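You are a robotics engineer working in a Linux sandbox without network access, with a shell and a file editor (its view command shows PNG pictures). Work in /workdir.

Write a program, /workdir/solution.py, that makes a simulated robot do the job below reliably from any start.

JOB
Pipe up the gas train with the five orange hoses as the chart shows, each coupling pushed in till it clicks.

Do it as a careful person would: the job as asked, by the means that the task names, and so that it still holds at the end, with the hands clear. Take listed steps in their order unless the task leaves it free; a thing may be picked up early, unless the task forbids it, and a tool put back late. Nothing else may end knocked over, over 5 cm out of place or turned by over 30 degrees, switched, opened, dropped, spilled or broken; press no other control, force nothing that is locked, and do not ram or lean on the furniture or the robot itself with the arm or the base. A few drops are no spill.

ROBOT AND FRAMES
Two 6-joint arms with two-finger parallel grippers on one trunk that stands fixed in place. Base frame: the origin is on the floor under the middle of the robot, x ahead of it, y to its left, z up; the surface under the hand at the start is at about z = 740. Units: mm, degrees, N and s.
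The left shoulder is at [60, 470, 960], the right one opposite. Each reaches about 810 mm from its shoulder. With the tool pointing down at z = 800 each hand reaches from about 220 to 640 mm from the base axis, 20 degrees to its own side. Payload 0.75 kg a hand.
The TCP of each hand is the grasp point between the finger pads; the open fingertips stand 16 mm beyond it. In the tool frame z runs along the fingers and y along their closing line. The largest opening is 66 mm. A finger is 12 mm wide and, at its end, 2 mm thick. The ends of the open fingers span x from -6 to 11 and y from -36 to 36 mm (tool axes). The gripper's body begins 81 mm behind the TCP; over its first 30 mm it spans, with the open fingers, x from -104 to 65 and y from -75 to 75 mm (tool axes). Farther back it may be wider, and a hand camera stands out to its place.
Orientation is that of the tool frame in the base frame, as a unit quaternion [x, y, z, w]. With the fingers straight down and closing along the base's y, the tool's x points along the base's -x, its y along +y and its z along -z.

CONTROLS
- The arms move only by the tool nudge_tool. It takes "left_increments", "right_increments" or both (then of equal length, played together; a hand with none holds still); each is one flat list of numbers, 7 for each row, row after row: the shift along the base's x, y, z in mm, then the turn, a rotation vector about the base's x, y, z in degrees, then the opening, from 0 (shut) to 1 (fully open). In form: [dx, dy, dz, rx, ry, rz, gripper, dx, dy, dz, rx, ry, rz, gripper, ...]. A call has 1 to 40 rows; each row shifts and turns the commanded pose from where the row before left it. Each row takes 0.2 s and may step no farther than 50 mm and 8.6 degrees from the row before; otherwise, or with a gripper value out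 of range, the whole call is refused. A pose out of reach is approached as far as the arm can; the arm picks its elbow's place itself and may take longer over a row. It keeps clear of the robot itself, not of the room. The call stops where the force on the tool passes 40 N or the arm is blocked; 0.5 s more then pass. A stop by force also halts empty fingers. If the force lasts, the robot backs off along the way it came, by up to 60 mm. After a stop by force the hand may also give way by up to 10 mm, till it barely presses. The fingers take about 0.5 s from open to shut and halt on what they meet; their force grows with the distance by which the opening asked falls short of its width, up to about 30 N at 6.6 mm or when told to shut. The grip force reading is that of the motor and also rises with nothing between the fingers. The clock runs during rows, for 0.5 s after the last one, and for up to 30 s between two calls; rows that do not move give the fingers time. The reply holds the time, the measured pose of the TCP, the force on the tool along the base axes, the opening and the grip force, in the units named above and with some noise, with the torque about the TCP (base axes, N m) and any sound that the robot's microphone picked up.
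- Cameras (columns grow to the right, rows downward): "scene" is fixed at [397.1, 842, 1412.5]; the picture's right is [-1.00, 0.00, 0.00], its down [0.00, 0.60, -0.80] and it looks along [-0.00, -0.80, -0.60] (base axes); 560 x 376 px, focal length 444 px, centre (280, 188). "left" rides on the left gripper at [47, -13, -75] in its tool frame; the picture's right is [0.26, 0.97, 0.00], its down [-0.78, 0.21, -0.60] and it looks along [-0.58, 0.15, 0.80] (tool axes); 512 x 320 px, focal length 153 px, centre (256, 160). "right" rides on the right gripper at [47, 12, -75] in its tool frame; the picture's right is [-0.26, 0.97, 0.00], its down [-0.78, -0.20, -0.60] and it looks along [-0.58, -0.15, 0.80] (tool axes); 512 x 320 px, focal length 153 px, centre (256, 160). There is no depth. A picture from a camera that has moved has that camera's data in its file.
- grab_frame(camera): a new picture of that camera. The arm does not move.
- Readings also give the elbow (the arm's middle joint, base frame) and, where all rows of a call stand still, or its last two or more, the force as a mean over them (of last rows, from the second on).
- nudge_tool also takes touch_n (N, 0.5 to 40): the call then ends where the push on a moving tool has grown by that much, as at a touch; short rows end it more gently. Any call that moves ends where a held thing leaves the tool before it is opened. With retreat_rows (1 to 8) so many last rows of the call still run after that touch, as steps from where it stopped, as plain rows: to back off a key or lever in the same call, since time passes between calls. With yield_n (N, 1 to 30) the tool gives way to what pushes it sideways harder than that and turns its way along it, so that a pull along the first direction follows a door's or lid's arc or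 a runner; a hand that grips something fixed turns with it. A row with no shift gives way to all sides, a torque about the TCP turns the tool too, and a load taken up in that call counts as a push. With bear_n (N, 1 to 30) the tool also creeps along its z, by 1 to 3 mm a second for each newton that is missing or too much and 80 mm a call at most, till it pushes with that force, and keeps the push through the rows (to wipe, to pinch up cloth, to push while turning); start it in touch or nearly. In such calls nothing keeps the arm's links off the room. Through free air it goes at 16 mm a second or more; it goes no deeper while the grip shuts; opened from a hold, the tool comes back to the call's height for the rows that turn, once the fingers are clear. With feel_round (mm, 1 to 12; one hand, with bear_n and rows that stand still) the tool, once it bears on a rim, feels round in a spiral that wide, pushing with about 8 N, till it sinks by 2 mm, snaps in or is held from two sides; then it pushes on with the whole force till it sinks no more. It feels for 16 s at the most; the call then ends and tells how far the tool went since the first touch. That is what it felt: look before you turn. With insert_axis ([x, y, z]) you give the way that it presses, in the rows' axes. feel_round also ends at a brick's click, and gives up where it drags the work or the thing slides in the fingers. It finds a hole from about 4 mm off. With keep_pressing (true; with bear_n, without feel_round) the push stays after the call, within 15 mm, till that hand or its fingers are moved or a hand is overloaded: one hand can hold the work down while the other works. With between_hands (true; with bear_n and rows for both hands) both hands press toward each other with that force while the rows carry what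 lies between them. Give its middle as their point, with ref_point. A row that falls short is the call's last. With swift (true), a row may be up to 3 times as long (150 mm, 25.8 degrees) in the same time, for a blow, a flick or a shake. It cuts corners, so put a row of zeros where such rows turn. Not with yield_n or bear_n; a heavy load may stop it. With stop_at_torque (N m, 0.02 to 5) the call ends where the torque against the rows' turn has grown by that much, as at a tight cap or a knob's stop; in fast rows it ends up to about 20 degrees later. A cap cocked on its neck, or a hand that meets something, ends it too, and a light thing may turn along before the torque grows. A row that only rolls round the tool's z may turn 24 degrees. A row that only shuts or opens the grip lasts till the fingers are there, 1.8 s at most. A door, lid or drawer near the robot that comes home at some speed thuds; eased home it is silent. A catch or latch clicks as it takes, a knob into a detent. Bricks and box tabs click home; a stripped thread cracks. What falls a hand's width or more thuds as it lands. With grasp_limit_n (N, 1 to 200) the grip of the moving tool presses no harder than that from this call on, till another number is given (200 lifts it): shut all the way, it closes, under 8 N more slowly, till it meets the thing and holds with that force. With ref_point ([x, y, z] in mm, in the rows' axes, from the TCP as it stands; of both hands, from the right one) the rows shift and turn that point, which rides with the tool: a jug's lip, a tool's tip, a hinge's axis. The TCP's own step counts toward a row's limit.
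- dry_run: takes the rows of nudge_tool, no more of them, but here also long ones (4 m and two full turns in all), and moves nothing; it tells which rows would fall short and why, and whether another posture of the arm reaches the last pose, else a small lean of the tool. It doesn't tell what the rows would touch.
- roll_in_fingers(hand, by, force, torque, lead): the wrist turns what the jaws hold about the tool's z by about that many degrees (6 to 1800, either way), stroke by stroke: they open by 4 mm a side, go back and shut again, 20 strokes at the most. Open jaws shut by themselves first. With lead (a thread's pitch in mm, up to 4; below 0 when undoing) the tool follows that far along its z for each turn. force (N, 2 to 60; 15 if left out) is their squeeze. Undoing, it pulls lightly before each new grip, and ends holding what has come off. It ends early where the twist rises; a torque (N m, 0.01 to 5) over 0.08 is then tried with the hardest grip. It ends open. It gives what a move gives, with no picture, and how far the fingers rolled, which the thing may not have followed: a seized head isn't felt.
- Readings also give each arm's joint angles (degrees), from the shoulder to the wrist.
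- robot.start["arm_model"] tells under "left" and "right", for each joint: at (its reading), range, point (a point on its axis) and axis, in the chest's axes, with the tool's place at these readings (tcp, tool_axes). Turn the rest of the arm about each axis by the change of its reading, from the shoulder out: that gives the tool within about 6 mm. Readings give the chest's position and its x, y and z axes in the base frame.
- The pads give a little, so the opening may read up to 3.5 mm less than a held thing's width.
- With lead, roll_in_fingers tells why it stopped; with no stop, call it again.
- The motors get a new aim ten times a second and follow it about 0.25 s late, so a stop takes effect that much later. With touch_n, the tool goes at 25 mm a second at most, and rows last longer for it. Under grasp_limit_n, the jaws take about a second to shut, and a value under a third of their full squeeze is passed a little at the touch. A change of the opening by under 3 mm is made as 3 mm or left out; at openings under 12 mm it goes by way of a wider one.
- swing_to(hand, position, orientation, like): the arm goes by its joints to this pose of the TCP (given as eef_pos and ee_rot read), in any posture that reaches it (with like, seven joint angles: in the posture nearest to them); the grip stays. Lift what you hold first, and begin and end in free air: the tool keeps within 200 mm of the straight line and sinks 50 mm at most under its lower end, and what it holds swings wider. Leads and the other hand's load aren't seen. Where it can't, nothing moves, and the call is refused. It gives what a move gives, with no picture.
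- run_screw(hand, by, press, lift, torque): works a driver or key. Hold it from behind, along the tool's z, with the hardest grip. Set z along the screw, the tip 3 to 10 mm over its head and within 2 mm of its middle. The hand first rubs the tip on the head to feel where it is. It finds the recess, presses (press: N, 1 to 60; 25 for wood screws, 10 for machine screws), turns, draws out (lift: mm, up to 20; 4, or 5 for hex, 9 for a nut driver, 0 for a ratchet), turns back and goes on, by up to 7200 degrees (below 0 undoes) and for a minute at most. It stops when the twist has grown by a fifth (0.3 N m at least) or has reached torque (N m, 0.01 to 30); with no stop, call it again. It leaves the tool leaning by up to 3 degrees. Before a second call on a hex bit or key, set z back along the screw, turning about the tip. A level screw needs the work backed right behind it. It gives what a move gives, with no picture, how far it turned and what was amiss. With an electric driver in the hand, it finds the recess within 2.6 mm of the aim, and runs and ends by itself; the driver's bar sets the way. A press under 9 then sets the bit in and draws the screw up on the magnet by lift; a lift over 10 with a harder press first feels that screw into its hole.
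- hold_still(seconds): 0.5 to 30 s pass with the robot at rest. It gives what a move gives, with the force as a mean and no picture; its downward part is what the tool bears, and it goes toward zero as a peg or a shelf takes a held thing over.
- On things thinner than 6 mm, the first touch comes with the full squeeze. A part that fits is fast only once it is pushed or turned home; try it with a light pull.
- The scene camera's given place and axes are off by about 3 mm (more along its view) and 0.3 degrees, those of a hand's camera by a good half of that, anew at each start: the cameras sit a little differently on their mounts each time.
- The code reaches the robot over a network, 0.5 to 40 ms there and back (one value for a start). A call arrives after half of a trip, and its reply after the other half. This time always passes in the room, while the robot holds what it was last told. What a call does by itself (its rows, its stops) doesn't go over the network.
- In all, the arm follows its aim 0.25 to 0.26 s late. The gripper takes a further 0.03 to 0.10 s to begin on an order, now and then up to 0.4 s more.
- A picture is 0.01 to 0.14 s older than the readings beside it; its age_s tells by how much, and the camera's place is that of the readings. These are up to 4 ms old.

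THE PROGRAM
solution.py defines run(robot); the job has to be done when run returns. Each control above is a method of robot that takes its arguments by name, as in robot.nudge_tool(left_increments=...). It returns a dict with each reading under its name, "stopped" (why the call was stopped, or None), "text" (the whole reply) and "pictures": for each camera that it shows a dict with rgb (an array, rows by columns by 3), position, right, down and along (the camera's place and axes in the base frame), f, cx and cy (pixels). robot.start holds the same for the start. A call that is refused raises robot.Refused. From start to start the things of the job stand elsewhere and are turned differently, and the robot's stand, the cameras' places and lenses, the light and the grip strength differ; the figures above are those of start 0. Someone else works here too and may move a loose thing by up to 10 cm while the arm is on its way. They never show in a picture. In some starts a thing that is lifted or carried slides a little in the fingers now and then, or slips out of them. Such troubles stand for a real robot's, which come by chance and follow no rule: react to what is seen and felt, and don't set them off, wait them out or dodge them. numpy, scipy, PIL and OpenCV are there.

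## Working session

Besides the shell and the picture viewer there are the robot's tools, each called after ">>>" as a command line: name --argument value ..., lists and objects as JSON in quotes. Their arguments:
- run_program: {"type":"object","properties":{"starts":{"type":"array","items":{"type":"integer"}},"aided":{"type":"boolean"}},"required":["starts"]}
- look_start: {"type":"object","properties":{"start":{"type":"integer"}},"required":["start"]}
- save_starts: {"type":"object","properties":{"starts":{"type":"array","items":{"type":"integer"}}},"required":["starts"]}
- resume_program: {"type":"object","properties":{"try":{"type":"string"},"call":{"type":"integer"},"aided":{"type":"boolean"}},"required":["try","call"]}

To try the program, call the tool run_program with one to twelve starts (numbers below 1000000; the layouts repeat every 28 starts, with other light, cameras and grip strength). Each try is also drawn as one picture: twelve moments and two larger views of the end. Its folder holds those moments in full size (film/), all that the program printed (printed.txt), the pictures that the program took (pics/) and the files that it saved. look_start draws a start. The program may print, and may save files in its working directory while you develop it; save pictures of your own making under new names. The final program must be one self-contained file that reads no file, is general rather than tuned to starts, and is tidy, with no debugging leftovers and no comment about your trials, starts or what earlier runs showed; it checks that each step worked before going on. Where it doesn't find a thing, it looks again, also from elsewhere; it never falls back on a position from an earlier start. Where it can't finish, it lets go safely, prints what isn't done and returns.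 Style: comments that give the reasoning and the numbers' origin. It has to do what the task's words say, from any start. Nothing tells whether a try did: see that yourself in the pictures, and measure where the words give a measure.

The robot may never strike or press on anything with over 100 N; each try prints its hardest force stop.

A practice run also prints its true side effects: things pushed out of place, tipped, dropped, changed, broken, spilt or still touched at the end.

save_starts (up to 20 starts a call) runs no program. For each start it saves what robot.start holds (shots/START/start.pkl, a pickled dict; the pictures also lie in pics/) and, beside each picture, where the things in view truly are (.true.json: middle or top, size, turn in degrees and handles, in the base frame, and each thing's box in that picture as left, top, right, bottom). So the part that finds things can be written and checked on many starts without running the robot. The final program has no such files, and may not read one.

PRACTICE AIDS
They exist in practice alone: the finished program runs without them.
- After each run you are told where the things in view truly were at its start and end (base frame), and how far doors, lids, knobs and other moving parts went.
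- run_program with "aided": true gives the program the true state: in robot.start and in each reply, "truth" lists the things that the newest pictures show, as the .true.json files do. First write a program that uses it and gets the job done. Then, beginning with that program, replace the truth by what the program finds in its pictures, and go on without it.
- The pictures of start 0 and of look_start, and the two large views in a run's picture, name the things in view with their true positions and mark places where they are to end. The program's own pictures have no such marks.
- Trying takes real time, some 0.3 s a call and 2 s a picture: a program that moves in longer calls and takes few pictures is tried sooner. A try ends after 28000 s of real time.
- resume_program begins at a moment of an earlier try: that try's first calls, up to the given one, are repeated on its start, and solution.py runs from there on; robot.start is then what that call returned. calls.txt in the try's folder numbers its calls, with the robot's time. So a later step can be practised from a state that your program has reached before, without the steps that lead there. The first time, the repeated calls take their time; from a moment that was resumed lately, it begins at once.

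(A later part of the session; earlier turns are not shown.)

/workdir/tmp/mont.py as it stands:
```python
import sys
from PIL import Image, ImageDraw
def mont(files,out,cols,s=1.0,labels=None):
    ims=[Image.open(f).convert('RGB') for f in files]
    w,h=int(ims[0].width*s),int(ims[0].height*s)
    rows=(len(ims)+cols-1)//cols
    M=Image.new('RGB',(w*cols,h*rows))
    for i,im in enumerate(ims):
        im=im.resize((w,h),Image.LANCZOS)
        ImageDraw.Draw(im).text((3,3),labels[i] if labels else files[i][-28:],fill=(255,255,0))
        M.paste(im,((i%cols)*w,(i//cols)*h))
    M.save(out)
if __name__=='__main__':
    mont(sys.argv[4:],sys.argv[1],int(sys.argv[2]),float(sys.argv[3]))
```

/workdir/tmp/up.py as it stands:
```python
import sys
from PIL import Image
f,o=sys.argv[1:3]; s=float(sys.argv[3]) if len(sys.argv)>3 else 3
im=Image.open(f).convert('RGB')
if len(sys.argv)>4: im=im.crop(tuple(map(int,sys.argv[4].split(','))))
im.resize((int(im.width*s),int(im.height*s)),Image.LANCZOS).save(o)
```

```bash
cd /workdir; cat > solution.py <<'E'
import numpy as np, pickle, time, os
from scipy.spatial.transform import Rotation as Ro
np.set_printoptions(precision=1,suppress=True,linewidth=170)
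def Rof(r,h): return Ro.from_quat(r[h+'_ee_rot']).as_matrix()
def toolR(az,pitch):
    a,p=np.radians([az,pitch]); f=np.array([np.cos(a),np.sin(a),0]); up=np.array([0,0,1.])
    Z=f*np.sin(p)-up*np.cos(p); X=-f*np.cos(p)-up*np.sin(p)
    return np.c_[X,np.cross(Z,X),Z]
class A:
    def __init__(s,robot,h):
        s.robot=robot;s.h=h;s.r=robot.start;s.p=np.array(s.r[h+'_eef_pos']);s.R=Rof(s.r,h);s.g=1
    def move(s,p,R=None,g=None,step=30,still=1,**kw):
        R=s.R if R is None else R; g=s.g if g is None else g
        d=np.array(p,float)-s.p; w=np.degrees(Ro.from_matrix(R@s.R.T).as_rotvec())
        n=int(max(1,np.ceil(np.linalg.norm(d)/step),np.ceil(np.linalg.norm(w)/7)))
        rows=list(np.r_[d/n,w/n,g])*n+[0,0,0,0,0,0,g]*still
        t=time.time()
        s.r=s.robot.nudge_tool(**{s.h+'_increments':[float(x) for x in rows]},**kw)
        s.p=np.array(p,float);s.R=R;s.g=g
        print(s.h,'cmd',s.p,'err',np.array(s.r[s.h+'_eef_pos'])-s.p,np.degrees(Ro.from_matrix(Rof(s.r,s.h)@R.T).as_rotvec()),'F',s.r[s.h+'_ft_force'],'stop',s.r['stopped'],list(s.r.get('pictures',{})),'%.1fs'%(time.time()-t),s.r['time'])
        return s.r
def run(robot):
    print(os.getcwd(),[m for m in dir(robot) if not m.startswith('_')])
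    log=[]
    def look(c):
        t=time.time();r=robot.grab_frame(camera=c);log.append(r);print('grab',c,list(r),'%.1fs'%(time.time()-t))
    L,R=A(robot,'left'),A(robot,'right')
    r=R.move([330,-300,1060]);print(r['text'])
    L.move([330,300,1060])
    look('scene')
    L.move([400,200,1000],toolR(0,60));look('left')
    L.move([480,200,950],toolR(0,60));look('left')
    L.move([540,250,920],toolR(-20,60));look('left')
    L.move([559,251,905],toolR(-20,60));look('left');look('scene')
    for d in [(1,0,0)]*5+[(-1,0,0)]*6+[(0,1,0)]*5+[(0,-1,0)]*6+[(0,0,1)]*8+[(0,0,-1)]*8:
        L.move(L.p+d)
    look('left')
    print(L.r['text'])
    L.move([400,250,950],toolR(0,30));look('left')
    L.move([400,250,900],toolR(0,0));look('left')
    L.move([400,150,850],toolR(-90,-30));look('left');look('scene')
    L.move([412,185,790],toolR(-100,-30));look('left');look('scene')
    pickle.dump(log,open('log.pkl','wb'))
E
```

```text
(no output)
```

>>> run_program --starts '[0]' --aided true

```text
start 0: the program ran to its end; ended at 55 s after 61 calls; force stops 0; side effects: none; picture: runs/003_start0/film.png
truly, at the start (base frame, mm): gas hose middle [286.0, 160.0, 744.0]; hose coupling middle [273.0, 341.0, 747.0], turned 3.0 degrees; hose coupling middle [295.0, -21.0, 747.0], turned -177.0 degrees; gas hose middle [381.0, 18.0, 744.0]; hose coupling middle [412.0, 197.0, 747.0], turned -10.0 degrees; hose coupling middle [343.0, -160.0, 747.0], turned 168.0 degrees; gas hose middle [490.0, 121.0, 744.0]; hose coupling middle [487.0, 301.0, 747.0], turned 5.0 degrees; hose coupling middle [464.0, -58.0, 747.0], turned 169.0 degrees; gas hose middle [433.0, -101.0, 744.0]; hose coupling middle [444.0, 81.0, 747.0], turned -5.0 degrees;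 hose coupling middle [427.0, -282.0, 747.0], turned 180.0 degrees; gas hose middle [465.0, 189.0, 745.0]; hose coupling middle [440.0, 369.0, 747.0], turned 6.0 degrees; hose coupling middle [493.0, 10.0, 748.0], turned -169.0 degrees; hose chart middle [755.0, 175.0, 913.0], turned -107.0 degrees
truly, at the end (base frame, mm): gas hose middle [286.0, 160.0, 744.0]; hose coupling middle [273.0, 341.0, 747.0], turned 3.0 degrees; hose coupling middle [295.0, -21.0, 747.0], turned -177.0 degrees; gas hose middle [381.0, 18.0, 744.0]; hose coupling middle [412.0, 197.0, 747.0], turned -10.0 degrees; hose coupling middle [343.0, -160.0, 747.0], turned 168.0 degrees; gas hose middle [490.0, 121.0, 744.0]; hose coupling middle [487.0, 301.0, 747.0], turned 5.0 degrees; hose coupling middle [464.0, -58.0, 747.0], turned 169.0 degrees; gas hose middle [433.0, -101.0, 744.0]; hose coupling middle [444.0, 81.0, 747.0], turned -5.0 degrees; hose coupling middle [427.0, -282.0, 747.0], turned 180.0 degrees; gas hose middle [465.0, 189.0, 745.0]; hose coupling middle [440.0, 369.0, 747.0], turned 6.0 degrees; hose coupling middle [493.0, 10.0, 748.0], turned -169.0 degrees; hose chart middle [755.0, 175.0, 913.0], turned -107.0 degrees
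38.4
left cmd [558. 250. 912.] err [ -3.9   3.7 -13.1] [ 0.2  1.7 -0.4] F [1.3, -0.6, -2.8] stop None [] 0.5s 39.3
left cmd [558. 250. 911.] err [ -3.8   3.7 -11.6] [ 0.2  1.6 -0.4] F [-0.5, -1.0, -2.0] stop None [] 0.4s 40.2
left cmd [558. 250. 910.] err [ -3.6   3.5 -10.1] [ 0.3  1.6 -0.5] F [0.5, 0.6, -1.3] stop None [] 0.4s 41.2
left cmd [558. 250. 909.] err [-3.   3.5 -8.1] [ 0.2  1.1 -0.5] F [0.3, 0.1, -1.0] stop None [] 0.4s 42.1
left cmd [558. 250. 908.] err [-2.8  3.3 -6.7] [ 0.2  1.  -0.6] F [-0.1, 0.7, 0.1] stop None [] 0.4s 43.0
left cmd [558. 250. 907.] err [-2.4  3.  -4.8] [ 0.2  0.8 -0.6] F [-1.8, 0.4, -0.1] stop None [] 0.4s 43.9
left cmd [558. 250. 906.] err [-2.   2.7 -3.2] [ 0.1  0.5 -0.8] F [-0.5, 0.9, 0.7] stop None [] 0.5s 44.8
left cmd [558. 250. 905.] err [-2.   2.6 -2.1] [ 0.1  0.5 -0.8] F [-1.3, 0.4, 1.7] stop None [] 0.4s 45.7
grab left ['stopped', 'text', 'taken', 'truth', 'pictures'] 0.3s
time: 45.7
left_eef_pos: [556.0, 252.6, 902.9]
left_ee_rot: [0.156, 0.854, -0.09, 0.488]
left_ft_force: [-1.3, 0.4, 1.7]
left_torque: [0.04, 0.11, -0.02]
left_grip_width: 66.0
left_finger_force: 0.0
left_joint angles: [25.0, 20.6, 0.0, 115.4, -166.1, 15.8, 168.8]
left_elbow: [206.1, 401.9, 1220.1]
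right_eef_pos: [329.5, -300.1, 1064.1]
right_ee_rot: [-0.002, 1.0, -0.004, -0.01]
right_ft_force: [0.5, 0.1, 0.4]
right_torque: [-0.01, 0.02, -0.06]
right_grip_width: 66.0
right_finger_force: 0.1
right_joint angles: [32.1, -6.9, 0.0, 97.2, 0.2, 91.1, 31.9]
right_elbow: [79.0, -457.9, 1265.1]
left joints allow a turn about the tool's z of: [340.0, 0.0]
chest position: [-0.1, -0.1, 959.9]
chest axes: [[1.0, 0.0, 0.0], [0.0, 1.0, 0.0], [0.0, 0.0, 1.0]]
left cmd [400. 250. 950.] err [-3.   4.6 -6.3] [0.8 0.5 0.1] F [0.6, 0.2, -2.7] stop None [] 1.0s 47.9
grab left ['stopped', 'text', 'taken', 'truth', 'pictures'] 0.4s
left cmd [400. 250. 900.] err [-5.1  1.4  0.4] [-0.1  0.   0. ] F [-5.4, 2.5, -1.2] stop None [] 0.8s 49.7
grab left ['stopped', 'text', 'taken', 'truth', 'pictures'] 0.4s
left cmd [400. 150. 850.] err [-1.3  5.2 -1. ] [-0.   1.3  0.7] F [-5.4, 5.7, 0.7] stop None [] 1.6s 53.2
grab left ['stopped', 'text', 'taken', 'truth', 'pictures'] 0.3s
grab scene ['stopped', 'text', 'taken', 'truth', 'pictures'] 0.4s
left cmd [412. 185. 790.] err [-3.7  1.3 -2.4] [-0.3  1.4  0.4] F [-0.2, -0.5, -0.4] stop None [] 0.7s 54.8
grab left ['stopped', 'text', 'taken', 'truth', 'pictures'] 0.3s
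grab scene ['stopped', 'text', 'taken', 'truth', 'pictures'] 0.4s
```

```bash
cd /workdir; ls -R runs/003_start0 | head -60; cat runs/003_start0/printed.txt | cut -c1-200| head -90; head -5 runs/003_start0/calls.txt
```

```text
runs/003_start0:
calls.txt
film
film.png
log.pkl
pics
printed.txt
solution.py

runs/003_start0/film:
00_0s.png
01_4s.png
02_10s.png
03_16s.png
04_22s.png
05_27s.png
06_33s.png
07_38s.png
08_44s.png
09_53s.png
10_55s.png
11_55s.png

runs/003_start0/pics:
000_left.json
000_left.png
000_right.json
000_right.png
000_scene.json
000_scene.png
003_scene.json
003_scene.png
005_left.json
005_left.png
007_left.json
007_left.png
010_left.json
010_left.png
012_left.json
012_left.png
013_scene.json
013_scene.png
058_left.json
058_left.png
060_left.json
060_left.png
063_left.json
063_left.png
065_left.json
065_left.png
066_scene.json
066_scene.png
068_left.json
068_left.png
069_scene.json
069_scene.png
/workdir/runs/003_start0 ['Refused', 'start']
right cmd [ 330. -300. 1060.] err [0.9 1.5 4. ] [ 0.7  0.6 -0.2] F [4.8, 2.9, 2.7] stop None [] 1.2s 2.5
time: 2.5
left_eef_pos: [358.9, 214.1, 1047.4]
left_ee_rot: [0.002, 1.0, 0.006, -0.008]
left_ft_force: [-0.3, 0.5, 0.1]
left_torque: [0.08, 0.03, 0.0]
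left_grip_width: 66.0
left_finger_force: 0.1
left_joint angles: [40.5, 7.3, 0.0, 83.2, 0.1, 90.6, 40.3]
left_elbow: [134.0, 407.0, 1250.2]
right_eef_pos: [330.9, -298.5, 1064.0]
right_ee_rot: [-0.001, 1.0, -0.004, -0.011]
right_ft_force: [4.8, 2.9, 2.7]
right_torque: [0.0, 0.07, -0.03]
right_grip_width: 66.0
right_finger_force: 0.0
right_joint angles: [32.2, -6.5, 0.0, 96.7, 0.3, 91.2, 32.0]
right_elbow: [80.9, -456.9, 1264.9]
right joints allow a turn about the tool's z of: [140.0, -200.0]
chest position: [-0.1, -0.1, 959.9]
chest axes: [[1.0, 0.0, 0.0], [0.0, 1.0, 0.0], [0.0, 0.0, 1.0]]
left cmd [ 330.  300. 1060.] err [ 0.6 -3.   0.9] [-0.2 -0.1  0.1] F [4.7, -3.3, 1.5] stop None [] 0.7s 4.0
grab scene ['stopped', 'text', 'taken', 'truth', 'pictures'] 0.3s
left cmd [ 400.  200. 1000.] err [1.  1.1 3.2] [-0.3 -0.4 -0.3] F [0.8, 0.7, 3.2] stop None [] 1.2s 6.6
grab left ['stopped', 'text', 'taken', 'truth', 'pictures'] 0.3s
left cmd [480. 200. 950.] err [-4.5  2.7 -4.1] [ 0.6  0.2 -0.8] F [-3.2, 3.4, 1.2] stop None [] 0.7s 8.1
grab left ['stopped', 'text', 'taken', 'truth', 'pictures'] 0.3s
left cmd [540. 250. 920.] err [-2.3 -0.9  0.1] [-0.4  0.2 -0.7] F [-1.4, 1.4, 0.4] stop None [] 0.8s 9.9
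grab left ['stopped', 'text', 'taken', 'truth', 'pictures'] 0.3s
left cmd [559. 251. 905.] err [-6.4  0.9 -4.4] [ 0.3  0.8 -1. ] F [-5.0, 1.7, 1.9] stop None [] 0.4s 10.9
grab left ['stopped', 'text', 'taken', 'truth', 'pictures'] 0.2s
grab scene ['stopped', 'text', 'taken', 'truth', 'pictures'] 0.3s
left cmd [560. 251. 905.] err [-6.6  0.5 -4.2] [ 0.2  0.7 -1. ] F [-5.3, 2.2, 2.6] stop None [] 0.5s 11.8
left cmd [561. 251. 905.] err [-6.4  0.6 -3.2] [ 0.1  0.6 -1. ] F [-5.2, 1.3, 2.0] stop None [] 0.4s 12.8
left cmd [562. 251. 905.] err [-6.1  0.4 -3. ] [ 0.2  0.6 -1.1] F [-6.3, 1.0, 1.2] stop None [] 0.4s 13.7
left cmd [563. 251. 905.] err [-5.6 -0.1 -2.9] [ 0.1  0.6 -0.9] F [-4.5, 2.0, 1.8] stop None [] 0.5s 14.6
left cmd [564. 251. 905.] err [-6.3 -0.2 -2.8] [ 0.1  0.6 -0.9] F [-5.7, 1.7, 0.9] stop None [] 0.5s 15.5
left cmd [563. 251. 905.] err [-5.1 -0.2 -2.9] [ 0.1  0.6 -0.9] F [-3.5, 1.2, 1.8] stop None [] 0.5s 16.4
left cmd [562. 251. 905.] err [-3.8 -0.2 -3.1] [ 0.1  0.5 -0.9] F [-1.7, 0.6, 1.4] stop None [] 0.5s 17.3
left cmd [561. 251. 905.] err [-2.7 -0.1 -2.9] [-0.   0.5 -0.8] F [-0.5, -0.1, 1.0] stop None [] 0.4s 18.2
left cmd [560. 251. 905.] err [-1.6  0.  -2.9] [-0.1  0.4 -0.9] F [0.9, -0.6, 1.1] stop None [] 0.5s 19.2
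left cmd [559. 251. 905.] err [-1.1  0.7 -3.5] [-0.2  0.5 -0.7] F [3.3, -1.6, 0.1] stop None [] 0.4s 20.1
left cmd [558. 251. 905.] err [-0.4  1.2 -4.4] [-0.4  0.6 -0.5] F [3.8, -1.5, -0.4] stop None [] 0.5s 21.0
left cmd [558. 252. 905.] err [-1.7  0.2 -5.5] [ 0.   0.8 -0.8] F [4.1, -2.8, -1.0] stop None [] 0.5s 21.9
left cmd [558. 253. 905.] err [-2.  -1.3 -5.5] [ 0.2  0.7 -1.1] F [3.8, -1.4, -0.8] stop None [] 0.5s 22.8
left cmd [558. 254. 905.] err [-2.1 -2.3 -5.6] [ 0.2  0.7 -1.1] F [4.5, -2.4, -0.1] stop None [] 0.4s 23.8
left cmd [558. 255. 905.] err [-2.5 -2.1 -6. ] [ 0.2  0.8 -1.1] F [4.4, -2.3, -1.0] stop None [] 0.5s 24.7
left cmd [558. 256. 905.] err [-1.8 -1.5 -6. ] [ 0.2  0.7 -1. ] F [3.7, -2.5, -1.5] stop None [] 0.5s 25.6
left cmd [558. 255. 905.] err [-1.9  0.  -6.2] [-0.1  1.  -0.7] F [3.5, -0.3, -1.5] stop None [] 0.4s 26.5
left cmd [558. 254. 905.] err [-1.9  1.3 -6.5] [-0.2  1.  -0.6] F [2.5, -0.4, -1.6] stop None [] 0.4s 27.4
left cmd [558. 253. 905.] err [-1.7  2.8 -6.5] [-0.1  0.9 -0.2] F [1.3, 0.6, -0.8] stop None [] 0.6s 28.3
left cmd [558. 252. 905.] err [-1.7  3.9 -6.4] [-0.2  0.9 -0.4] F [0.2, 0.5, -0.2] stop None [] 0.4s 29.2
left cmd [558. 251. 905.] err [-1.9  4.4 -6.4] [-0.2  1.  -0.1] F [-0.5, 1.0, -0.6] stop None [] 0.4s 30.2
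left cmd [558. 250. 905.] err [-2.5  4.3 -6.3] [-0.1  1.  -0.2] F [-0.4, 1.4, -0.4] stop None [] 0.4s 31.1
left cmd [558. 250. 906.] err [-2.6  4.1 -7.3] [-0.   1.  -0.2] F [0.4, 0.5, -1.7] stop None [] 0.4s 32.0
left cmd [558. 250. 907.] err [-2.8  4.  -8.6] [-0.   1.1 -0.3] F [0.1, 0.6, -2.5] stop None [] 0.4s 32.9
left cmd [558. 250. 908.] err [ -3.    3.7 -10.1] [-0.   1.2 -0.3] F [0.0, 1.0, -2.1] stop None [] 0.5s 33.8
left cmd [558. 250. 909.] err [ -3.1   3.7 -11.2] [-0.   1.2 -0.3] F [-0.2, 0.9, -2.2] stop None [] 0.4s 34.8
left cmd [558. 250. 910.] err [ -3.3   3.7 -12.5] [ 0.2  1.5 -0.4] F [1.3, -0.1, -3.5] stop None [] 0.4s 35.7
left cmd [558. 250. 911.] err [ -3.4   3.7 -13.5] [ 0.2  1.5 -0.4] F [2.3, 0.0, -3.2] stop None [] 0.4s 36.6
left cmd [558. 250. 912.] err [ -4.    3.9 -15. ] [ 0.3  1.7 -0.5] F [0.6, 0.3, -4.4] stop None [] 0.4s 37.5
left cmd [558. 250. 913.] err [ -4.    3.8 -14.4] [ 0.2  1.7 -0.4] F [0.0, -0.5, -4.2] stop None [] 0.4s 38.4
left cmd [558. 250. 912.] err [ -3.9   3.7 -13.1] [ 0.2  1.7 -0.4] F [1.3, -0.6, -2.8] stop None [] 0.5s 39.3
left cmd [558. 250. 911.] err [ -3.8   3.7 -11.6] [ 0.2  1.6 -0.4] F [-0.5, -1.0, -2.0] stop None [] 0.4s 40.2
left cmd [558. 250. 910.] err [ -3.6   3.5 -10.1] [ 0.3  1.6 -0.5] F [0.5, 0.6, -1.3] stop None [] 0.4s 41.2
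left cmd [558. 250. 909.] err [-3.   3.5 -8.1] [ 0.2  1.1 -0.5] F [0.3, 0.1, -1.0] stop None [] 0.4s 42.1
left cmd [558. 250. 908.] err [-2.8  3.3 -6.7] [ 0.2  1.  -0.6] F [-0.1, 0.7, 0.1] stop None [] 0.4s 43.0
left cmd [558. 250. 907.] err [-2.4  3.  -4.8] [ 0.2  0.8 -0.6] F [-1.8, 0.4, -0.1] stop None [] 0.4s 43.9
left cmd [558. 250. 906.] err [-2.   2.7 -3.2] [ 0.1  0.5 -0.8] F [-0.5, 0.9, 0.7] stop None [] 0.5s 44.8
left cmd [558. 250. 905.] err [-2.   2.6 -2.1] [ 0.1  0.5 -0.8] F [-1.3, 0.4, 1.7] stop None [] 0.4s 45.7
grab left ['stopped', 'text', 'taken', 'truth', 'pictures'] 0.3s
time: 45.7
left_eef_pos: [556.0, 252.6, 902.9]
left_ee_rot: [0.156, 0.854, -0.09, 0.488]
left_ft_force: [-1.3, 0.4, 1.7]
left_torque: [0.04, 0.11, -0.02]
left_grip_width: 66.0
left_finger_force: 0.0
left_joint angles: [25.0, 20.6, 0.0, 115.4, -166.1, 15.8, 168.8]
left_elbow: [206.1, 401.9, 1220.1]
right_eef_pos: [329.5, -300.1, 1064.1]
right_ee_rot: [-0.002, 1.0, -0.004, -0.01]
right_ft_force: [0.5, 0.1, 0.4]
right_torque: [-0.01, 0.02, -0.06]
right_grip_width: 66.0
right_finger_force: 0.1
right_joint angles: [32.1, -6.9, 0.0, 97.2, 0.2, 91.1, 31.9]
right_elbow: [79.0, -457.9, 1265.1]
left joints allow a turn about the tool's z of: [340.0, 0.0]
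1 2.5 s nudge_tool
2 4.0 s nudge_tool
3 4.1 s grab_frame
4 6.6 s nudge_tool
5 6.6 s grab_frame
```

View /workdir/runs/003_start0/film.png

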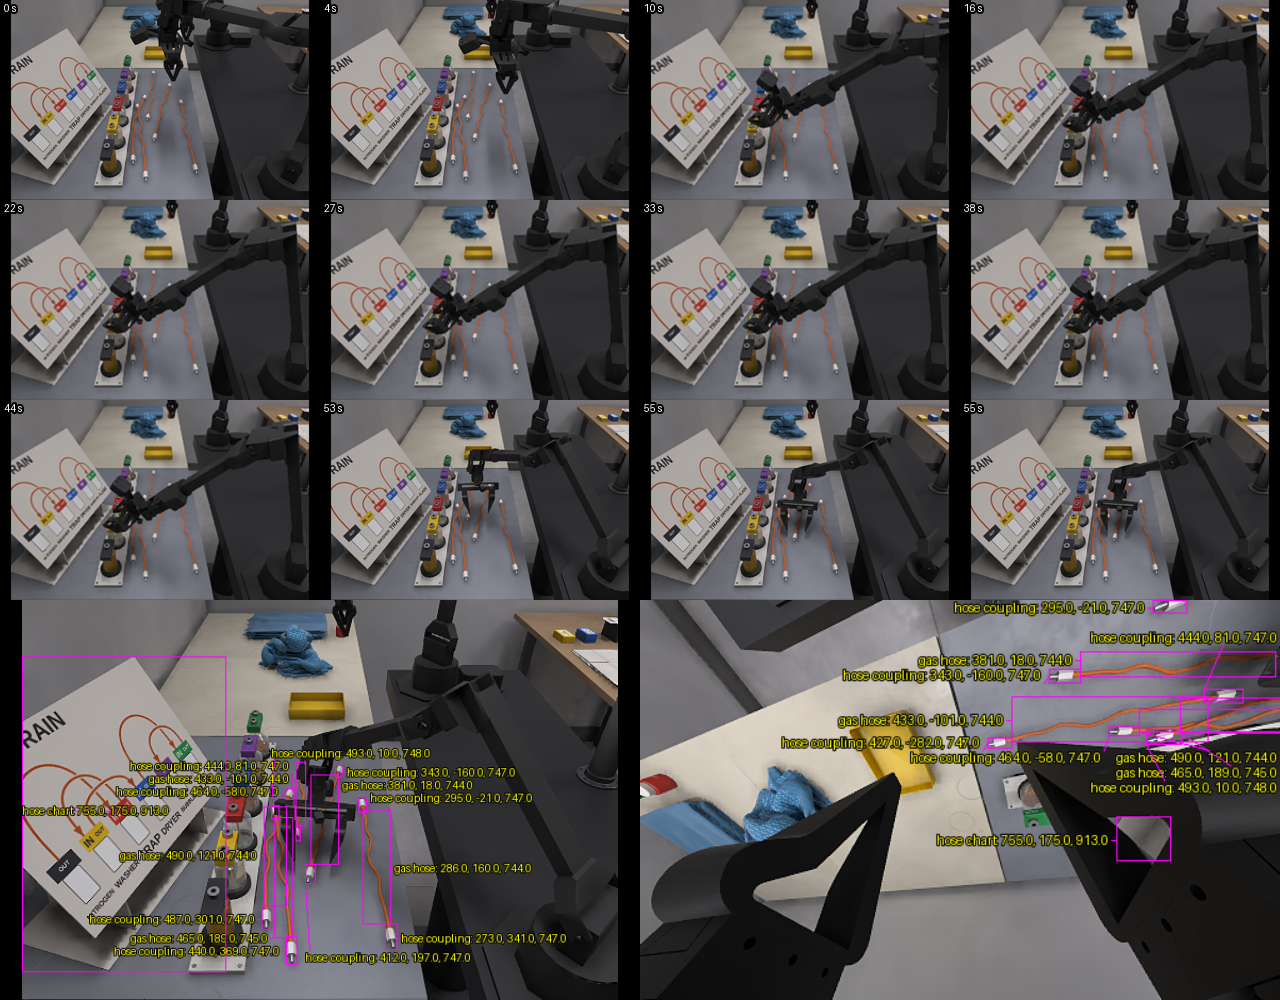

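```bash
cd /workdir; P=runs/003_start0/pics; python3 tmp/mont.py tmp/a.png 2 1.6 $P/005_left.png $P/007_left.png $P/010_left.png $P/012_left.png $P/060_left.png $P/068_left.png; python3 tmp/up.py $P/013_scene.png tmp/b.png 2.5
```

```text
(no output)
```

View /workdir/tmp/a.png

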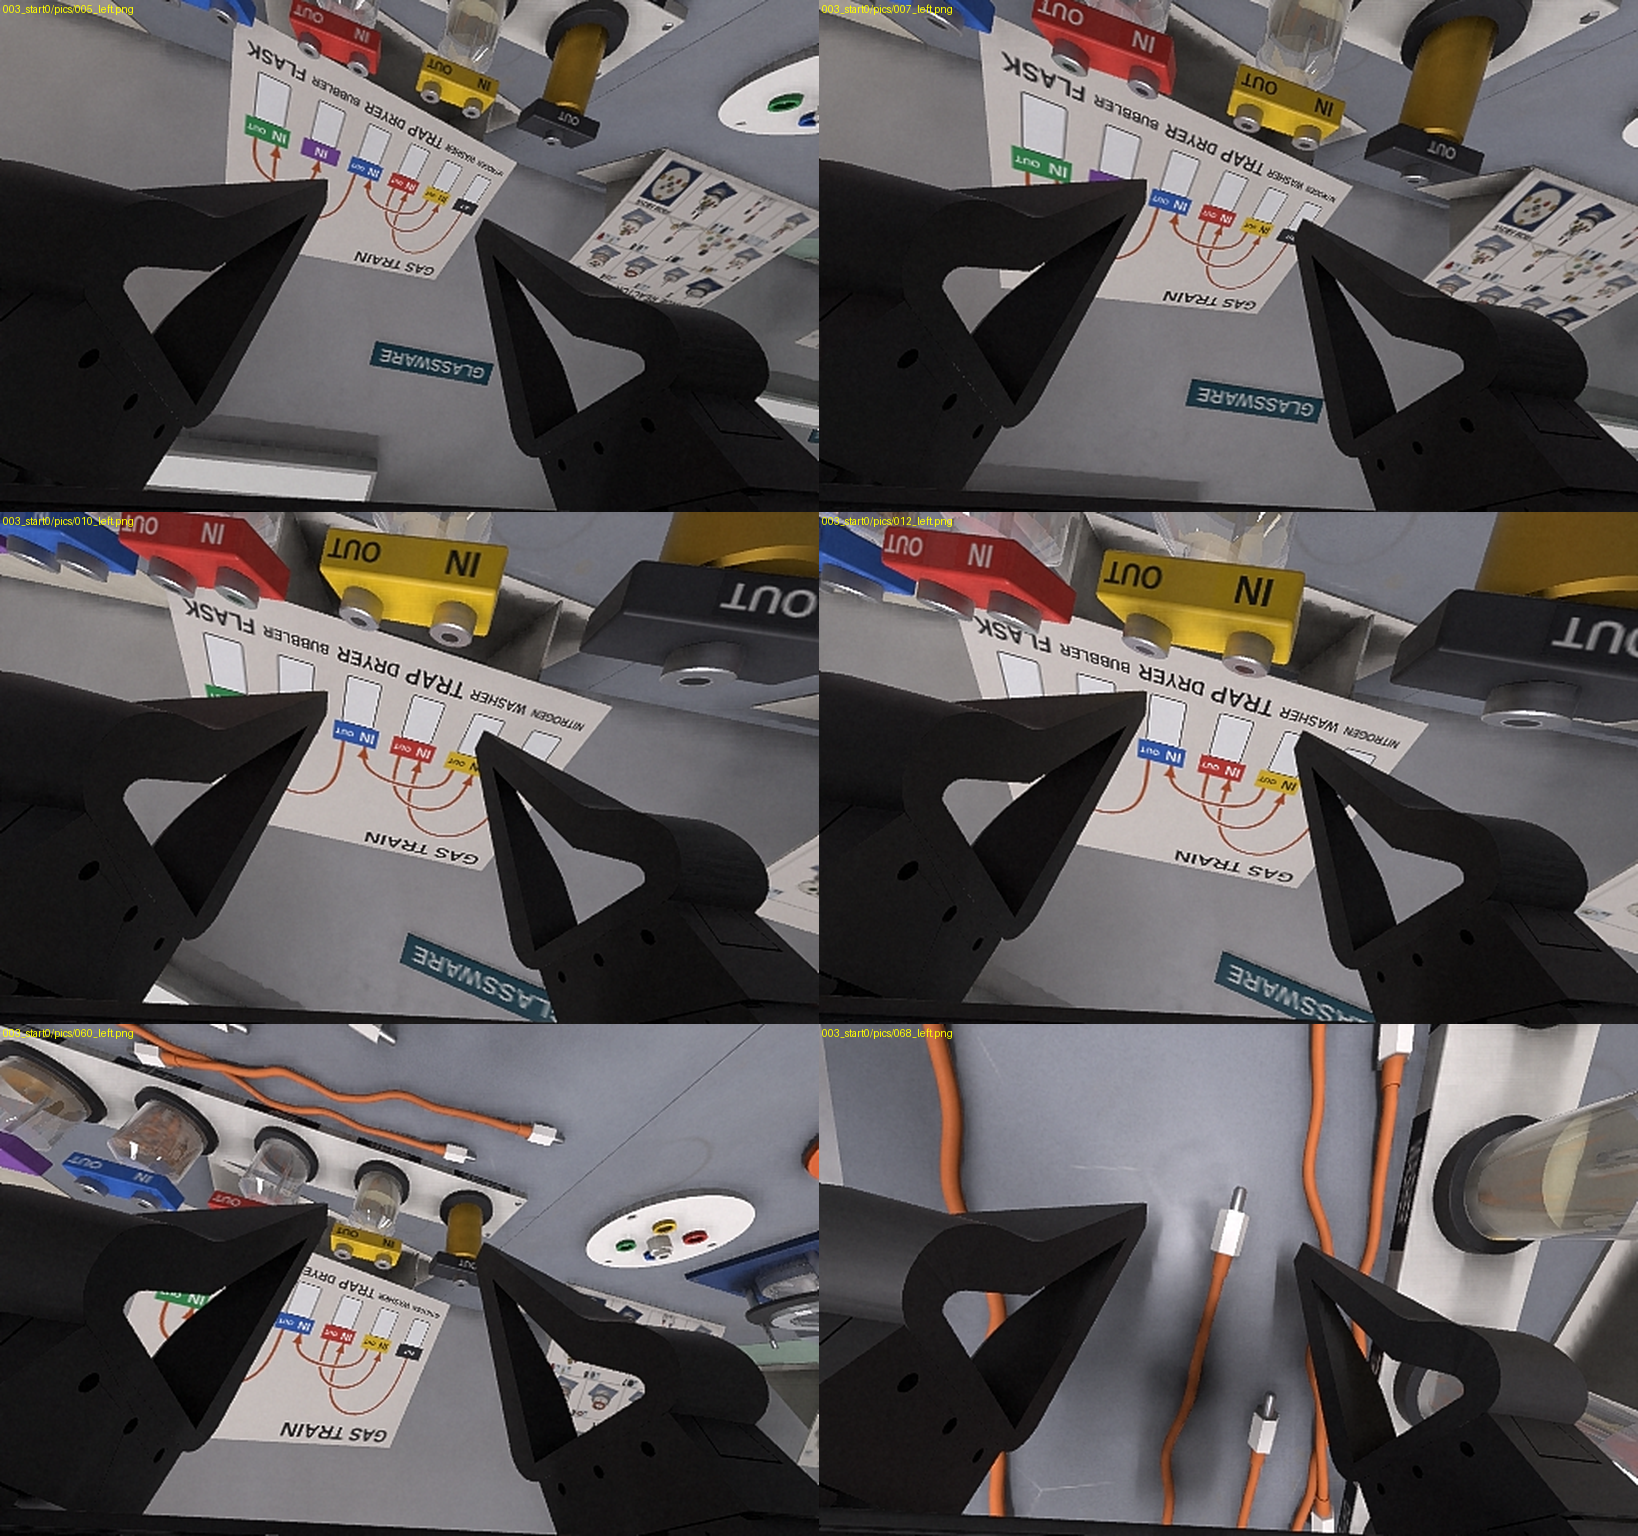

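```bash
cd /workdir; mkdir -p dev; cat > dev/base.py <<'E'
import numpy as np, pickle, time, os
from scipy.spatial.transform import Rotation as Ro
np.set_printoptions(precision=1,suppress=True,linewidth=190)
UP=np.array([0,0,1.])
def Rof(r,h): return Ro.from_quat(r[h+'_ee_rot']).as_matrix()
def toolR(az,pitch):
    a,p=np.radians([az,pitch]); f=np.array([np.cos(a),np.sin(a),0])
    Z=f*np.sin(p)-UP*np.cos(p); X=-f*np.cos(p)-UP*np.sin(p)
    return np.c_[X,np.cross(Z,X),Z]
def Rz(a): c,s=np.cos(a),np.sin(a); return np.array([[c,-s,0],[s,c,0],[0,0,1]])
def Ry(a): c,s=np.cos(a),np.sin(a); return np.array([[c,0,s],[0,1,0],[-s,0,c]])
L1=np.hypot(60,300);A1=np.arctan2(60,300);L2=300.;L3=199.8
def sh(h): return np.array([60,470 if h=='left' else -470,960.])
def qof(r,h):
    q=np.radians(r[h+'_joint angles'])[[0,1,3,4,5,6]]
    return q*[-1,1,1,-1,1,-1] if h=='left' else q
def fk(h,q,jac=False):
    B=Rz(q[0]);S=sh(h);E=S+B@Ry(q[1]+A1)@UP*L1;F=B@Ry(q[1]+q[2]);W=E+F@UP*L2
    G=F@Rz(q[3]);R=G@Ry(q[4])@Rz(q[5]);p=W+R[:,2]*L3
    if not jac: return p,R
    ax=[UP,B[:,1],B[:,1],F[:,2],G[:,1],R[:,2]];pt=[S,S,E,W,W,W]
    return np.array([np.r_[np.cross(a,p-o),a] for a,o in zip(ax,pt)]).T
def ik(h,p,R,near):
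    W=p-R[:,2]*L3-sh(h);q0=np.arctan2(W[1],W[0]);r=np.hypot(*W[:2]);d=np.hypot(r,W[2])
    if d>L1+L2: return None
    b=np.arctan2(r,W[2]);u=b-np.arccos((L1**2+d*d-L2**2)/(2*L1*d));f=b+np.arccos((L2**2+d*d-L1**2)/(2*L2*d))
    M=(Rz(q0)@Ry(f)).T@R;out=[]
    for s in (1,-1):
        q=np.array([q0,u-A1,f-u+A1,np.arctan2(s*M[1,2],s*M[0,2]),s*np.arccos(np.clip(M[2,2],-1,1)),np.arctan2(s*M[2,1],-s*M[2,0])])
        out.append(q)
    return min(out,key=lambda q:np.abs(q-near).sum())
LOG=[]
class A:
    def __init__(s,robot,h,st=None):
        s.robot=robot;s.h=h;s.r=robot.start;s.p=np.array(s.r[h+'_eef_pos']);s.R=Rof(s.r,h);s.g=1
        if st: s.p,s.R,s.g=st
    pos=property(lambda s:np.array(s.r[s.h+'_eef_pos']))
    rot=property(lambda s:Rof(s.r,s.h))
    q=property(lambda s:qof(s.r,s.h))
    def move(s,p,R=None,g=None,step=30,still=1,quiet=False,**kw):
        R=s.R if R is None else R; g=s.g if g is None else g
        d=np.array(p,float)-s.p; w=np.degrees(Ro.from_matrix(R@s.R.T).as_rotvec())
        n=int(max(1,np.ceil(np.linalg.norm(d)/step),np.ceil(np.linalg.norm(w)/7)))
        rows=list(np.r_[d/n,w/n,g])*n+[0,0,0,0,0,0,g]*still
        q0=s.q
        s.r=s.robot.nudge_tool(**{s.h+'_increments':[float(x) for x in rows]},**kw)
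        s.p=np.array(p,float);s.R=R;s.g=g
        qc=ik(s.h,s.p,s.R,s.q)
        LOG.append(dict(h=s.h,p=s.p,R=s.R,r=s.r,kw=kw,q0=q0))
        if not quiet:
          with np.printoptions(precision=2):
            dq=np.degrees(qc-s.q) if qc is not None else None
            dqs=str(dq)
          print(s.h[0],'cmd',s.p,'err',s.pos-s.p,'dq',dqs,'F',s.r[s.h+'_ft_force'],'w',s.r[s.h+'_grip_width'],s.r['stopped'] or '',s.r['time'])
        return s.r
def look(robot,c):
    r=robot.grab_frame(camera=c);LOG.append(dict(cam=c,r=r));return r
def nearest(r,p,name='hose coupling'):
    return min([t for t in r['truth'] if t['name']==name],key=lambda t:np.linalg.norm(np.array(t['centre'])-p))
def hit(c,u,v,z):
    r=c['along']+(u-c['cx'])/c['f']*c['right']+(v-c['cy'])/c['f']*c['down']
    return c['position']+r*(z-c['position'][2])/r[2]
def run(robot):
    try: main(robot)
    finally: pickle.dump(LOG,open('log.pkl','wb'))
E
cat > dev/e2.py <<'E'
def main(robot):
    L,R=A(robot,'left'),A(robot,'right')
    R.move([330,-300,1060])
    L.move([400,150,850],toolR(-90,-30))
    G=toolR(-100,-30)
    L.move([412,180,785],G)
    r=look(robot,'left');print(type(r['truth']));t=nearest(r,[412,197,747]);print(t)
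    b=t['box'];c=hit(r['pictures']['left'],(b[0]+b[2])/2,(b[1]+b[3])/2,747);print(c,L.pos,fk('left',L.q)[0])
    goal=c-G[:,2]*11
    for i in range(3):
        L.move(L.p+goal+[0,0,12]-L.pos,g=.5)
    r=look(robot,'left');b=nearest(r,[412,197,747])['box'];c=hit(r['pictures']['left'],(b[0]+b[2])/2,(b[1]+b[3])/2,747);print(c)
    for i in range(10):
        L.move(L.p+[0,0,-3])
    look(robot,'left')
    L.move(L.p,g=0,still=5)
    r=look(robot,'left');print(nearest(r,[412,197,747]))
    L.move(L.p+[0,0,80])
    r=look(robot,'left');print(nearest(r,L.pos));look(robot,'scene')
    L.move([430,200,950],toolR(-60,0))
    r=look(robot,'left');look(robot,'scene')
    L.move([500,250,950],toolR(10,60))
    r=look(robot,'left');print(nearest(r,L.pos));look(robot,'scene')
    L.move([548,250,915])
    r=look(robot,'left');print(nearest(r,L.pos));look(robot,'scene')
    print(L.r['text']);print(repr((L.p,L.R,L.g)))
E
cat dev/base.py dev/e2.py > solution.py
```

```text
(no output)
```

>>> run_program --starts '[0]' --aided true

```text
start 0: the program crashed; ended at 7 s after 4 calls; force stops 0; side effects: none; picture: runs/004_start0/film.png
truly, at the start (base frame, mm): gas hose middle [286.0, 160.0, 744.0]; hose coupling middle [273.0, 341.0, 747.0], turned 3.0 degrees; hose coupling middle [295.0, -21.0, 747.0], turned -177.0 degrees; gas hose middle [381.0, 18.0, 744.0]; hose coupling middle [412.0, 197.0, 747.0], turned -10.0 degrees; hose coupling middle [343.0, -160.0, 747.0], turned 168.0 degrees; gas hose middle [490.0, 121.0, 744.0]; hose coupling middle [487.0, 301.0, 747.0], turned 5.0 degrees; hose coupling middle [464.0, -58.0, 747.0], turned 169.0 degrees; gas hose middle [433.0, -101.0, 744.0]; hose coupling middle [444.0, 81.0, 747.0],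 turned -5.0 degrees; hose coupling middle [427.0, -282.0, 747.0], turned 180.0 degrees; gas hose middle [465.0, 189.0, 745.0]; hose coupling middle [440.0, 369.0, 747.0], turned 6.0 degrees; hose coupling middle [493.0, 10.0, 748.0], turned -169.0 degrees; hose chart middle [755.0, 175.0, 913.0], turned -107.0 degrees
truly, at the end (base frame, mm): gas hose middle [286.0, 160.0, 744.0]; hose coupling middle [273.0, 341.0, 747.0], turned 3.0 degrees; hose coupling middle [295.0, -21.0, 747.0], turned -177.0 degrees; gas hose middle [381.0, 18.0, 744.0]; hose coupling middle [412.0, 197.0, 747.0], turned -10.0 degrees; hose coupling middle [343.0, -160.0, 747.0], turned 168.0 degrees; gas hose middle [490.0, 121.0, 744.0]; hose coupling middle [487.0, 301.0, 747.0], turned 5.0 degrees; hose coupling middle [464.0, -58.0, 747.0], turned 169.0 degrees; gas hose middle [433.0, -101.0, 744.0]; hose coupling middle [444.0, 81.0, 747.0], turned -5.0 degrees; hose coupling middle [427.0, -282.0, 747.0], turned 180.0 degrees; gas hose middle [465.0, 189.0, 745.0]; hose coupling middle [440.0, 369.0, 747.0], turned 6.0 degrees; hose coupling middle [493.0, 10.0, 748.0], turned -169.0 degrees; hose chart middle [755.0, 175.0, 913.0], turned -107.0 degrees
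r cmd [ 330. -300. 1060.] err [0.9 1.5 4. ] dq [ 0.37 -0.45  1.26 -0.9  -1.02  0.23] F [4.8, 2.9, 2.7] w 66.0  2.5
l cmd [400. 150. 850.] err [-2.8  4.6  0.2] dq [-0.6   0.17 -0.4   1.29 -0.72 -0.17] F [-4.9, 6.7, 0.4] w 66.0  6.0
l cmd [412. 180. 785.] err [-2.6 -1.5  3.8] dq [-0.15  0.35  0.44  1.29 -0.81 -0.53] F [0.5, -0.2, 2.4] w 66.0  7.4
<class 'list'>
{'name': 'hose coupling', 'centre': [412.0, 197.0, 747.0], 'size': [16.0, 14.0, 47.0], 'yaw': -10.0, 'tilt': 90, 'foot_top_z': [740.0, 754.0]}
Traceback (most recent call last):
  File "solution.py", line 64, in run
    try: main(robot)
         ~~~~^^^^^^^
  File "solution.py", line 73, in main
    b=t['box'];c=hit(r['pictures']['left'],(b[0]+b[2])/2,(b[1]+b[3])/2,747);print(c,L.pos,fk('left',L.q)[0])
      ~^^^^^^^
KeyError: 'box'
```

```bash
cd /workdir; cat >> dev/base.py <<'E'
import cv2
def proj(c,P):
    d=np.atleast_2d(P)-c['position']; z=d@c['along']
    return np.c_[c['cx']+c['f']*(d@c['right'])/z, c['cy']+c['f']*(d@c['down'])/z]
def nutblob(c,P):
    m=(c['rgb'].min(2)>165).astype(np.uint8);m=cv2.morphologyEx(m,cv2.MORPH_CLOSE,np.ones((3,3)));m=cv2.morphologyEx(m,cv2.MORPH_OPEN,np.ones((7,7)))
    n,l,s,ce=cv2.connectedComponentsWithStats(m);u=proj(c,P)[0]
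    i=1+np.argmin(np.linalg.norm(ce[1:]-u,axis=1));print('blob',ce[i],s[i],u)
    return hit(c,*(ce[i]+.5),P[2])
E
python3 - <<'E'
s=open('/workdir/dev/e2.py').read()
s=s.replace("b=t['box'];c=hit(r['pictures']['left'],(b[0]+b[2])/2,(b[1]+b[3])/2,747)","c=nutblob(r['pictures']['left'],np.array([412,197,747.]))")
s=s.replace("b=nearest(r,[412,197,747])['box'];c=hit(r['pictures']['left'],(b[0]+b[2])/2,(b[1]+b[3])/2,747)","c=nutblob(r['pictures']['left'],np.array([412,197,747.]))")
open('/workdir/dev/e2.py','w').write(s)
E
cat dev/base.py dev/e2.py > solution.py
```

```text
(no output)
```

>>> run_program --starts '[0]' --aided true

```text
start 0: the program ran to its end; ended at 29 s after 33 calls; force stops 0; side effects: gas hose1 a is still touched; picture: runs/005_start0/film.png
truly, at the start (base frame, mm): gas hose middle [286.0, 160.0, 744.0]; hose coupling middle [273.0, 341.0, 747.0], turned 3.0 degrees; hose coupling middle [295.0, -21.0, 747.0], turned -177.0 degrees; gas hose middle [381.0, 18.0, 744.0]; hose coupling middle [412.0, 197.0, 747.0], turned -10.0 degrees; hose coupling middle [343.0, -160.0, 747.0], turned 168.0 degrees; gas hose middle [490.0, 121.0, 744.0]; hose coupling middle [487.0, 301.0, 747.0], turned 5.0 degrees; hose coupling middle [464.0, -58.0, 747.0], turned 169.0 degrees; gas hose middle [433.0, -101.0, 744.0]; hose coupling middle [444.0, 81.0, 747.0], turned -5.0 degrees; hose coupling middle [427.0, -282.0, 747.0], turned 180.0 degrees; gas hose middle [465.0, 189.0, 745.0]; hose coupling middle [440.0, 369.0, 747.0], turned 6.0 degrees; hose coupling middle [493.0, 10.0, 748.0], turned -169.0 degrees; hose chart middle [755.0, 175.0, 913.0], turned -107.0 degrees
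truly, at the end (base frame, mm): gas hose middle [286.0, 160.0, 744.0]; hose coupling middle [273.0, 341.0, 747.0], turned 3.0 degrees; hose coupling middle [295.0, -21.0, 747.0], turned -177.0 degrees; gas hose middle [546.0, 155.0, 917.0]; hose coupling middle [548.0, 253.0, 909.0], turned 100.0 degrees; gas hose middle [490.0, 121.0, 744.0]; hose coupling middle [487.0, 302.0, 747.0], turned 5.0 degrees; hose coupling middle [469.0, -59.0, 747.0], turned 170.0 degrees; gas hose middle [436.0, -100.0, 744.0]; hose coupling middle [444.0, 81.0, 747.0], turned -3.0 degrees; hose coupling middle [426.0, -282.0, 747.0], turned 178.0 degrees; gas hose middle [464.0, 189.0, 745.0]; hose coupling middle [440.0, 369.0, 747.0], turned 6.0 degrees; hose coupling middle [495.0, 10.0, 748.0], turned -167.0 degrees; hose chart middle [755.0, 175.0, 913.0], turned -107.0 degrees; yellow tray middle [400.0, -505.0, 757.0], turned -90.0 degrees
.5 746. ] err [-3.2  5.2 10.4] dq [-0.58  1.38 -0.54  1.27 -1.81 -1.47] F [-9.7, 8.9, 15.3] w 31.9  16.6
l cmd [415.1 193.5 743. ] err [-3.1  5.1 13.3] dq [-0.48  1.76 -0.52  1.1  -2.18 -1.4 ] F [-10.0, 8.9, 20.0] w 31.7  17.5
l cmd [415.1 193.5 740. ] err [-2.8  5.1 16.2] dq [-0.48  2.04 -0.62  1.04 -2.44 -1.32] F [-12.9, 9.2, 24.3] w 31.2  18.4
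l cmd [415.1 193.5 737. ] err [-2.5  5.2 19.4] dq [-0.48  2.33 -0.62  0.98 -2.8  -1.35] F [-14.5, 11.2, 28.4] w 30.8  19.4
l cmd [415.1 193.5 737. ] err [ 0.9  4.1 19.4] dq [-0.58  2.23 -0.32  0.58 -2.3  -1.25] F [-6.2, 5.9, 25.8] w 14.5  21.3
{'name': 'hose coupling', 'centre': [413.0, 196.0, 747.0], 'size': [16.0, 14.0, 47.0], 'yaw': -9.0, 'tilt': 90, 'foot_top_z': [740.0, 754.0]}
l cmd [415.1 193.5 817. ] err [-4.   5.5 -9.7] dq [-0.58 -1.2  -0.17  1.09 -0.38 -0.66] F [2.8, -3.5, -2.7] w 14.5  22.6
{'name': 'hose coupling', 'centre': [409.0, 198.0, 798.0], 'size': [16.0, 14.0, 47.0], 'yaw': -8.0, 'tilt': 90, 'foot_top_z': [791.0, 805.0]}
l cmd [430. 200. 950.] err [-2.  -1.7 -7.5] dq [-0.12 -1.32  0.6   0.9  -0.78 -0.92] F [6.5, -4.5, 0.3] w 14.5  25.0
l cmd [500. 250. 950.] err [-0.3  1.8  1.3] dq [-0.35  0.41 -0.5  -0.54  0.51 -0.42] F [0.5, 0.8, 2.1] w 14.5  28.3
{'name': 'hose coupling', 'centre': [505.0, 254.0, 948.0], 'size': [16.0, 14.0, 47.0], 'yaw': 100.0, 'tilt': 3, 'foot_top_z': [925.0, 972.0]}
l cmd [548. 250. 915.] err [-5.4  1.  -2.8] dq [ 0.19  0.49 -1.32 -0.8   0.32 -0.01] F [-5.5, 3.9, 1.4] w 14.5  29.5
{'name': 'hose coupling', 'centre': [548.0, 253.0, 909.0], 'size': [16.0, 14.0, 47.0], 'yaw': 100.0, 'tilt': 3, 'foot_top_z': [885.0, 933.0]}
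time: 29.5
left_eef_pos: [542.6, 251.0, 912.2]
left_ee_rot: [-0.064, 0.865, 0.046, 0.496]
left_ft_force: [-5.5, 3.9, 1.4]
left_torque: [0.1, 0.02, 0.04]
left_grip_width: 14.5
left_finger_force: 30.0
left_joint angles: [38.4, 23.4, 0.0, 108.0, -90.4, 39.9, 118.7]
left_elbow: [196.0, 361.9, 1212.0]
right_eef_pos: [329.1, -300.3, 1063.5]
right_ee_rot: [-0.002, 1.0, -0.005, -0.011]
right_ft_force: [1.9, 1.5, 0.5]
right_torque: [0.03, 0.03, -0.03]
right_grip_width: 66.0
right_finger_force: 0.1
right_joint angles: [32.1, -6.9, 0.0, 97.3, 0.2, 91.0, 31.9]
right_elbow: [80.0, -457.9, 1265.0]
left joints allow a turn about the tool's z of: [290.0, -50.0]
chest position: [-0.1, -0.1, 959.9]
chest axes: [[1.0, 0.0, 0.0], [0.0, 1.0, 0.0], [0.0, 0.0, 1.0]]
(array([548., 250., 915.]), array([[-0.5, -0.2,  0.9],
       [-0.1,  1. ,  0.2],
       [-0.9,  0. , -0.5]]), 0)
```

```bash
cd /workdir; head -24 runs/005_start0/printed.txt | cut -c1-170; P=runs/005_start0/pics; ls $P | grep png | tr '\n' ' '; python3 tmp/mont.py tmp/a.png 2 1.6 $(ls $P/*left.png | tail -6); python3 tmp/mont.py tmp/b.png 2 1.4 $(ls $P/*scene.png | tail -4)
```

```text
r cmd [ 330. -300. 1060.] err [0.5 1.1 3.7] dq [ 0.37 -0.35  1.06 -0.9  -0.92  0.23] F [4.8, 2.9, 2.7] w 66.0  2.5
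l cmd [400. 150. 850.] err [-2.4  5.1  0. ] dq [-0.6   0.17 -0.5   1.09 -0.62 -0.37] F [-5.2, 7.1, 0.2] w 66.0  6.1
l cmd [412. 180. 785.] err [-3.7 -1.5  1.4] dq [-0.05  0.15  0.24  1.39 -0.61 -0.43] F [1.0, -1.0, 1.7] w 66.0  7.4
<class 'list'>
{'name': 'hose coupling', 'centre': [412.0, 197.0, 747.0], 'size': [16.0, 14.0, 47.0], 'yaw': -10.0, 'tilt': 90, 'foot_top_z': [740.0, 754.0]}
blob [258.6 118.2] [250 105  19  29 431] [257.1 123.6]
[413.4 201.1 747. ] [408.3 178.5 786.4] [408.3 178.4 786.2]
l cmd [416.2 197.2 767.1] err [-2.8 -0.3  3. ] dq [-0.31  0.43  0.1   1.49 -0.59 -0.91] F [0.0, 0.3, 1.5] w 33.0  8.3
l cmd [415.3 196.  765.6] err [-2.7  2.2  1.5] dq [-0.48  0.27  0.08  1.44 -0.74 -1.19] F [-2.7, 2.5, 1.6] w 33.0  9.2
l cmd [415.1 193.5 767. ] err [-3.3  5.2  0.3] dq [-0.68  0.29 -0.5   1.31 -0.64 -1.15] F [-5.2, 5.8, 2.0] w 33.0  10.2
blob [256.3 146.2] [247 131  20  32 446] [253.9 150.4]
[413.9 199.8 747. ]
l cmd [415.1 193.5 764. ] err [-3.5  5.3  1.4] dq [-0.68  0.35 -0.45  1.34 -0.83 -1.28] F [-3.8, 3.4, 1.9] w 33.0  11.1
l cmd [415.1 193.5 761. ] err [-3.4  5.3  1.3] dq [-0.68  0.41 -0.5   1.38 -0.82 -1.42] F [-3.0, 4.0, 2.1] w 33.0  12.0
l cmd [415.1 193.5 758. ] err [-3.8  5.4  0.9] dq [-0.68  0.38 -0.45  1.42 -0.8  -1.55] F [-3.9, 5.1, 2.1] w 33.0  12.9
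l cmd [415.1 193.5 755. ] err [-3.7  5.5  1.8] dq [-0.68  0.45 -0.51  1.45 -0.89 -1.58] F [-4.0, 5.1, 4.0] w 33.0  13.8
l cmd [415.1 193.5 752. ] err [-3.5  5.4  4.7] dq [-0.58  0.82 -0.58  1.39 -1.16 -1.61] F [-5.6, 4.8, 7.4] w 32.6  14.8
l cmd [415.1 193.5 749. ] err [-3.3  5.4  7.6] dq [-0.58  1.1  -0.56  1.33 -1.44 -1.54] F [-8.0, 7.5, 11.3] w 32.1  15.7
l cmd [415.1 193.5 746. ] err [-3.2  5.2 10.4] dq [-0.58  1.38 -0.54  1.27 -1.81 -1.47] F [-9.7, 8.9, 15.3] w 31.9  16.6
l cmd [415.1 193.5 743. ] err [-3.1  5.1 13.3] dq [-0.48  1.76 -0.52  1.1  -2.18 -1.4 ] F [-10.0, 8.9, 20.0] w 31.7  17.5
l cmd [415.1 193.5 740. ] err [-2.8  5.1 16.2] dq [-0.48  2.04 -0.62  1.04 -2.44 -1.32] F [-12.9, 9.2, 24.3] w 31.2  18.4
l cmd [415.1 193.5 737. ] err [-2.5  5.2 19.4] dq [-0.48  2.33 -0.62  0.98 -2.8  -1.35] F [-14.5, 11.2, 28.4] w 30.8  19.4
l cmd [415.1 193.5 737. ] err [ 0.9  4.1 19.4] dq [-0.58  2.23 -0.32  0.58 -2.3  -1.25] F [-6.2, 5.9, 25.8] w 14.5  21.3
{'name': 'hose coupling', 'centre': [413.0, 196.0, 747.0], 'size': [16.0, 14.0, 47.0], 'yaw': -9.0, 'tilt': 90, 'foot_top_z': [740.0, 754.0]}
000_left.png 000_right.png 000_scene.png 005_left.png 009_left.png 022_left.png 024_left.png 027_left.png 028_scene.png 030_left.png 031_scene.png 033_left.png 034_scene.png 036_left.png 037_scene.png 
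```

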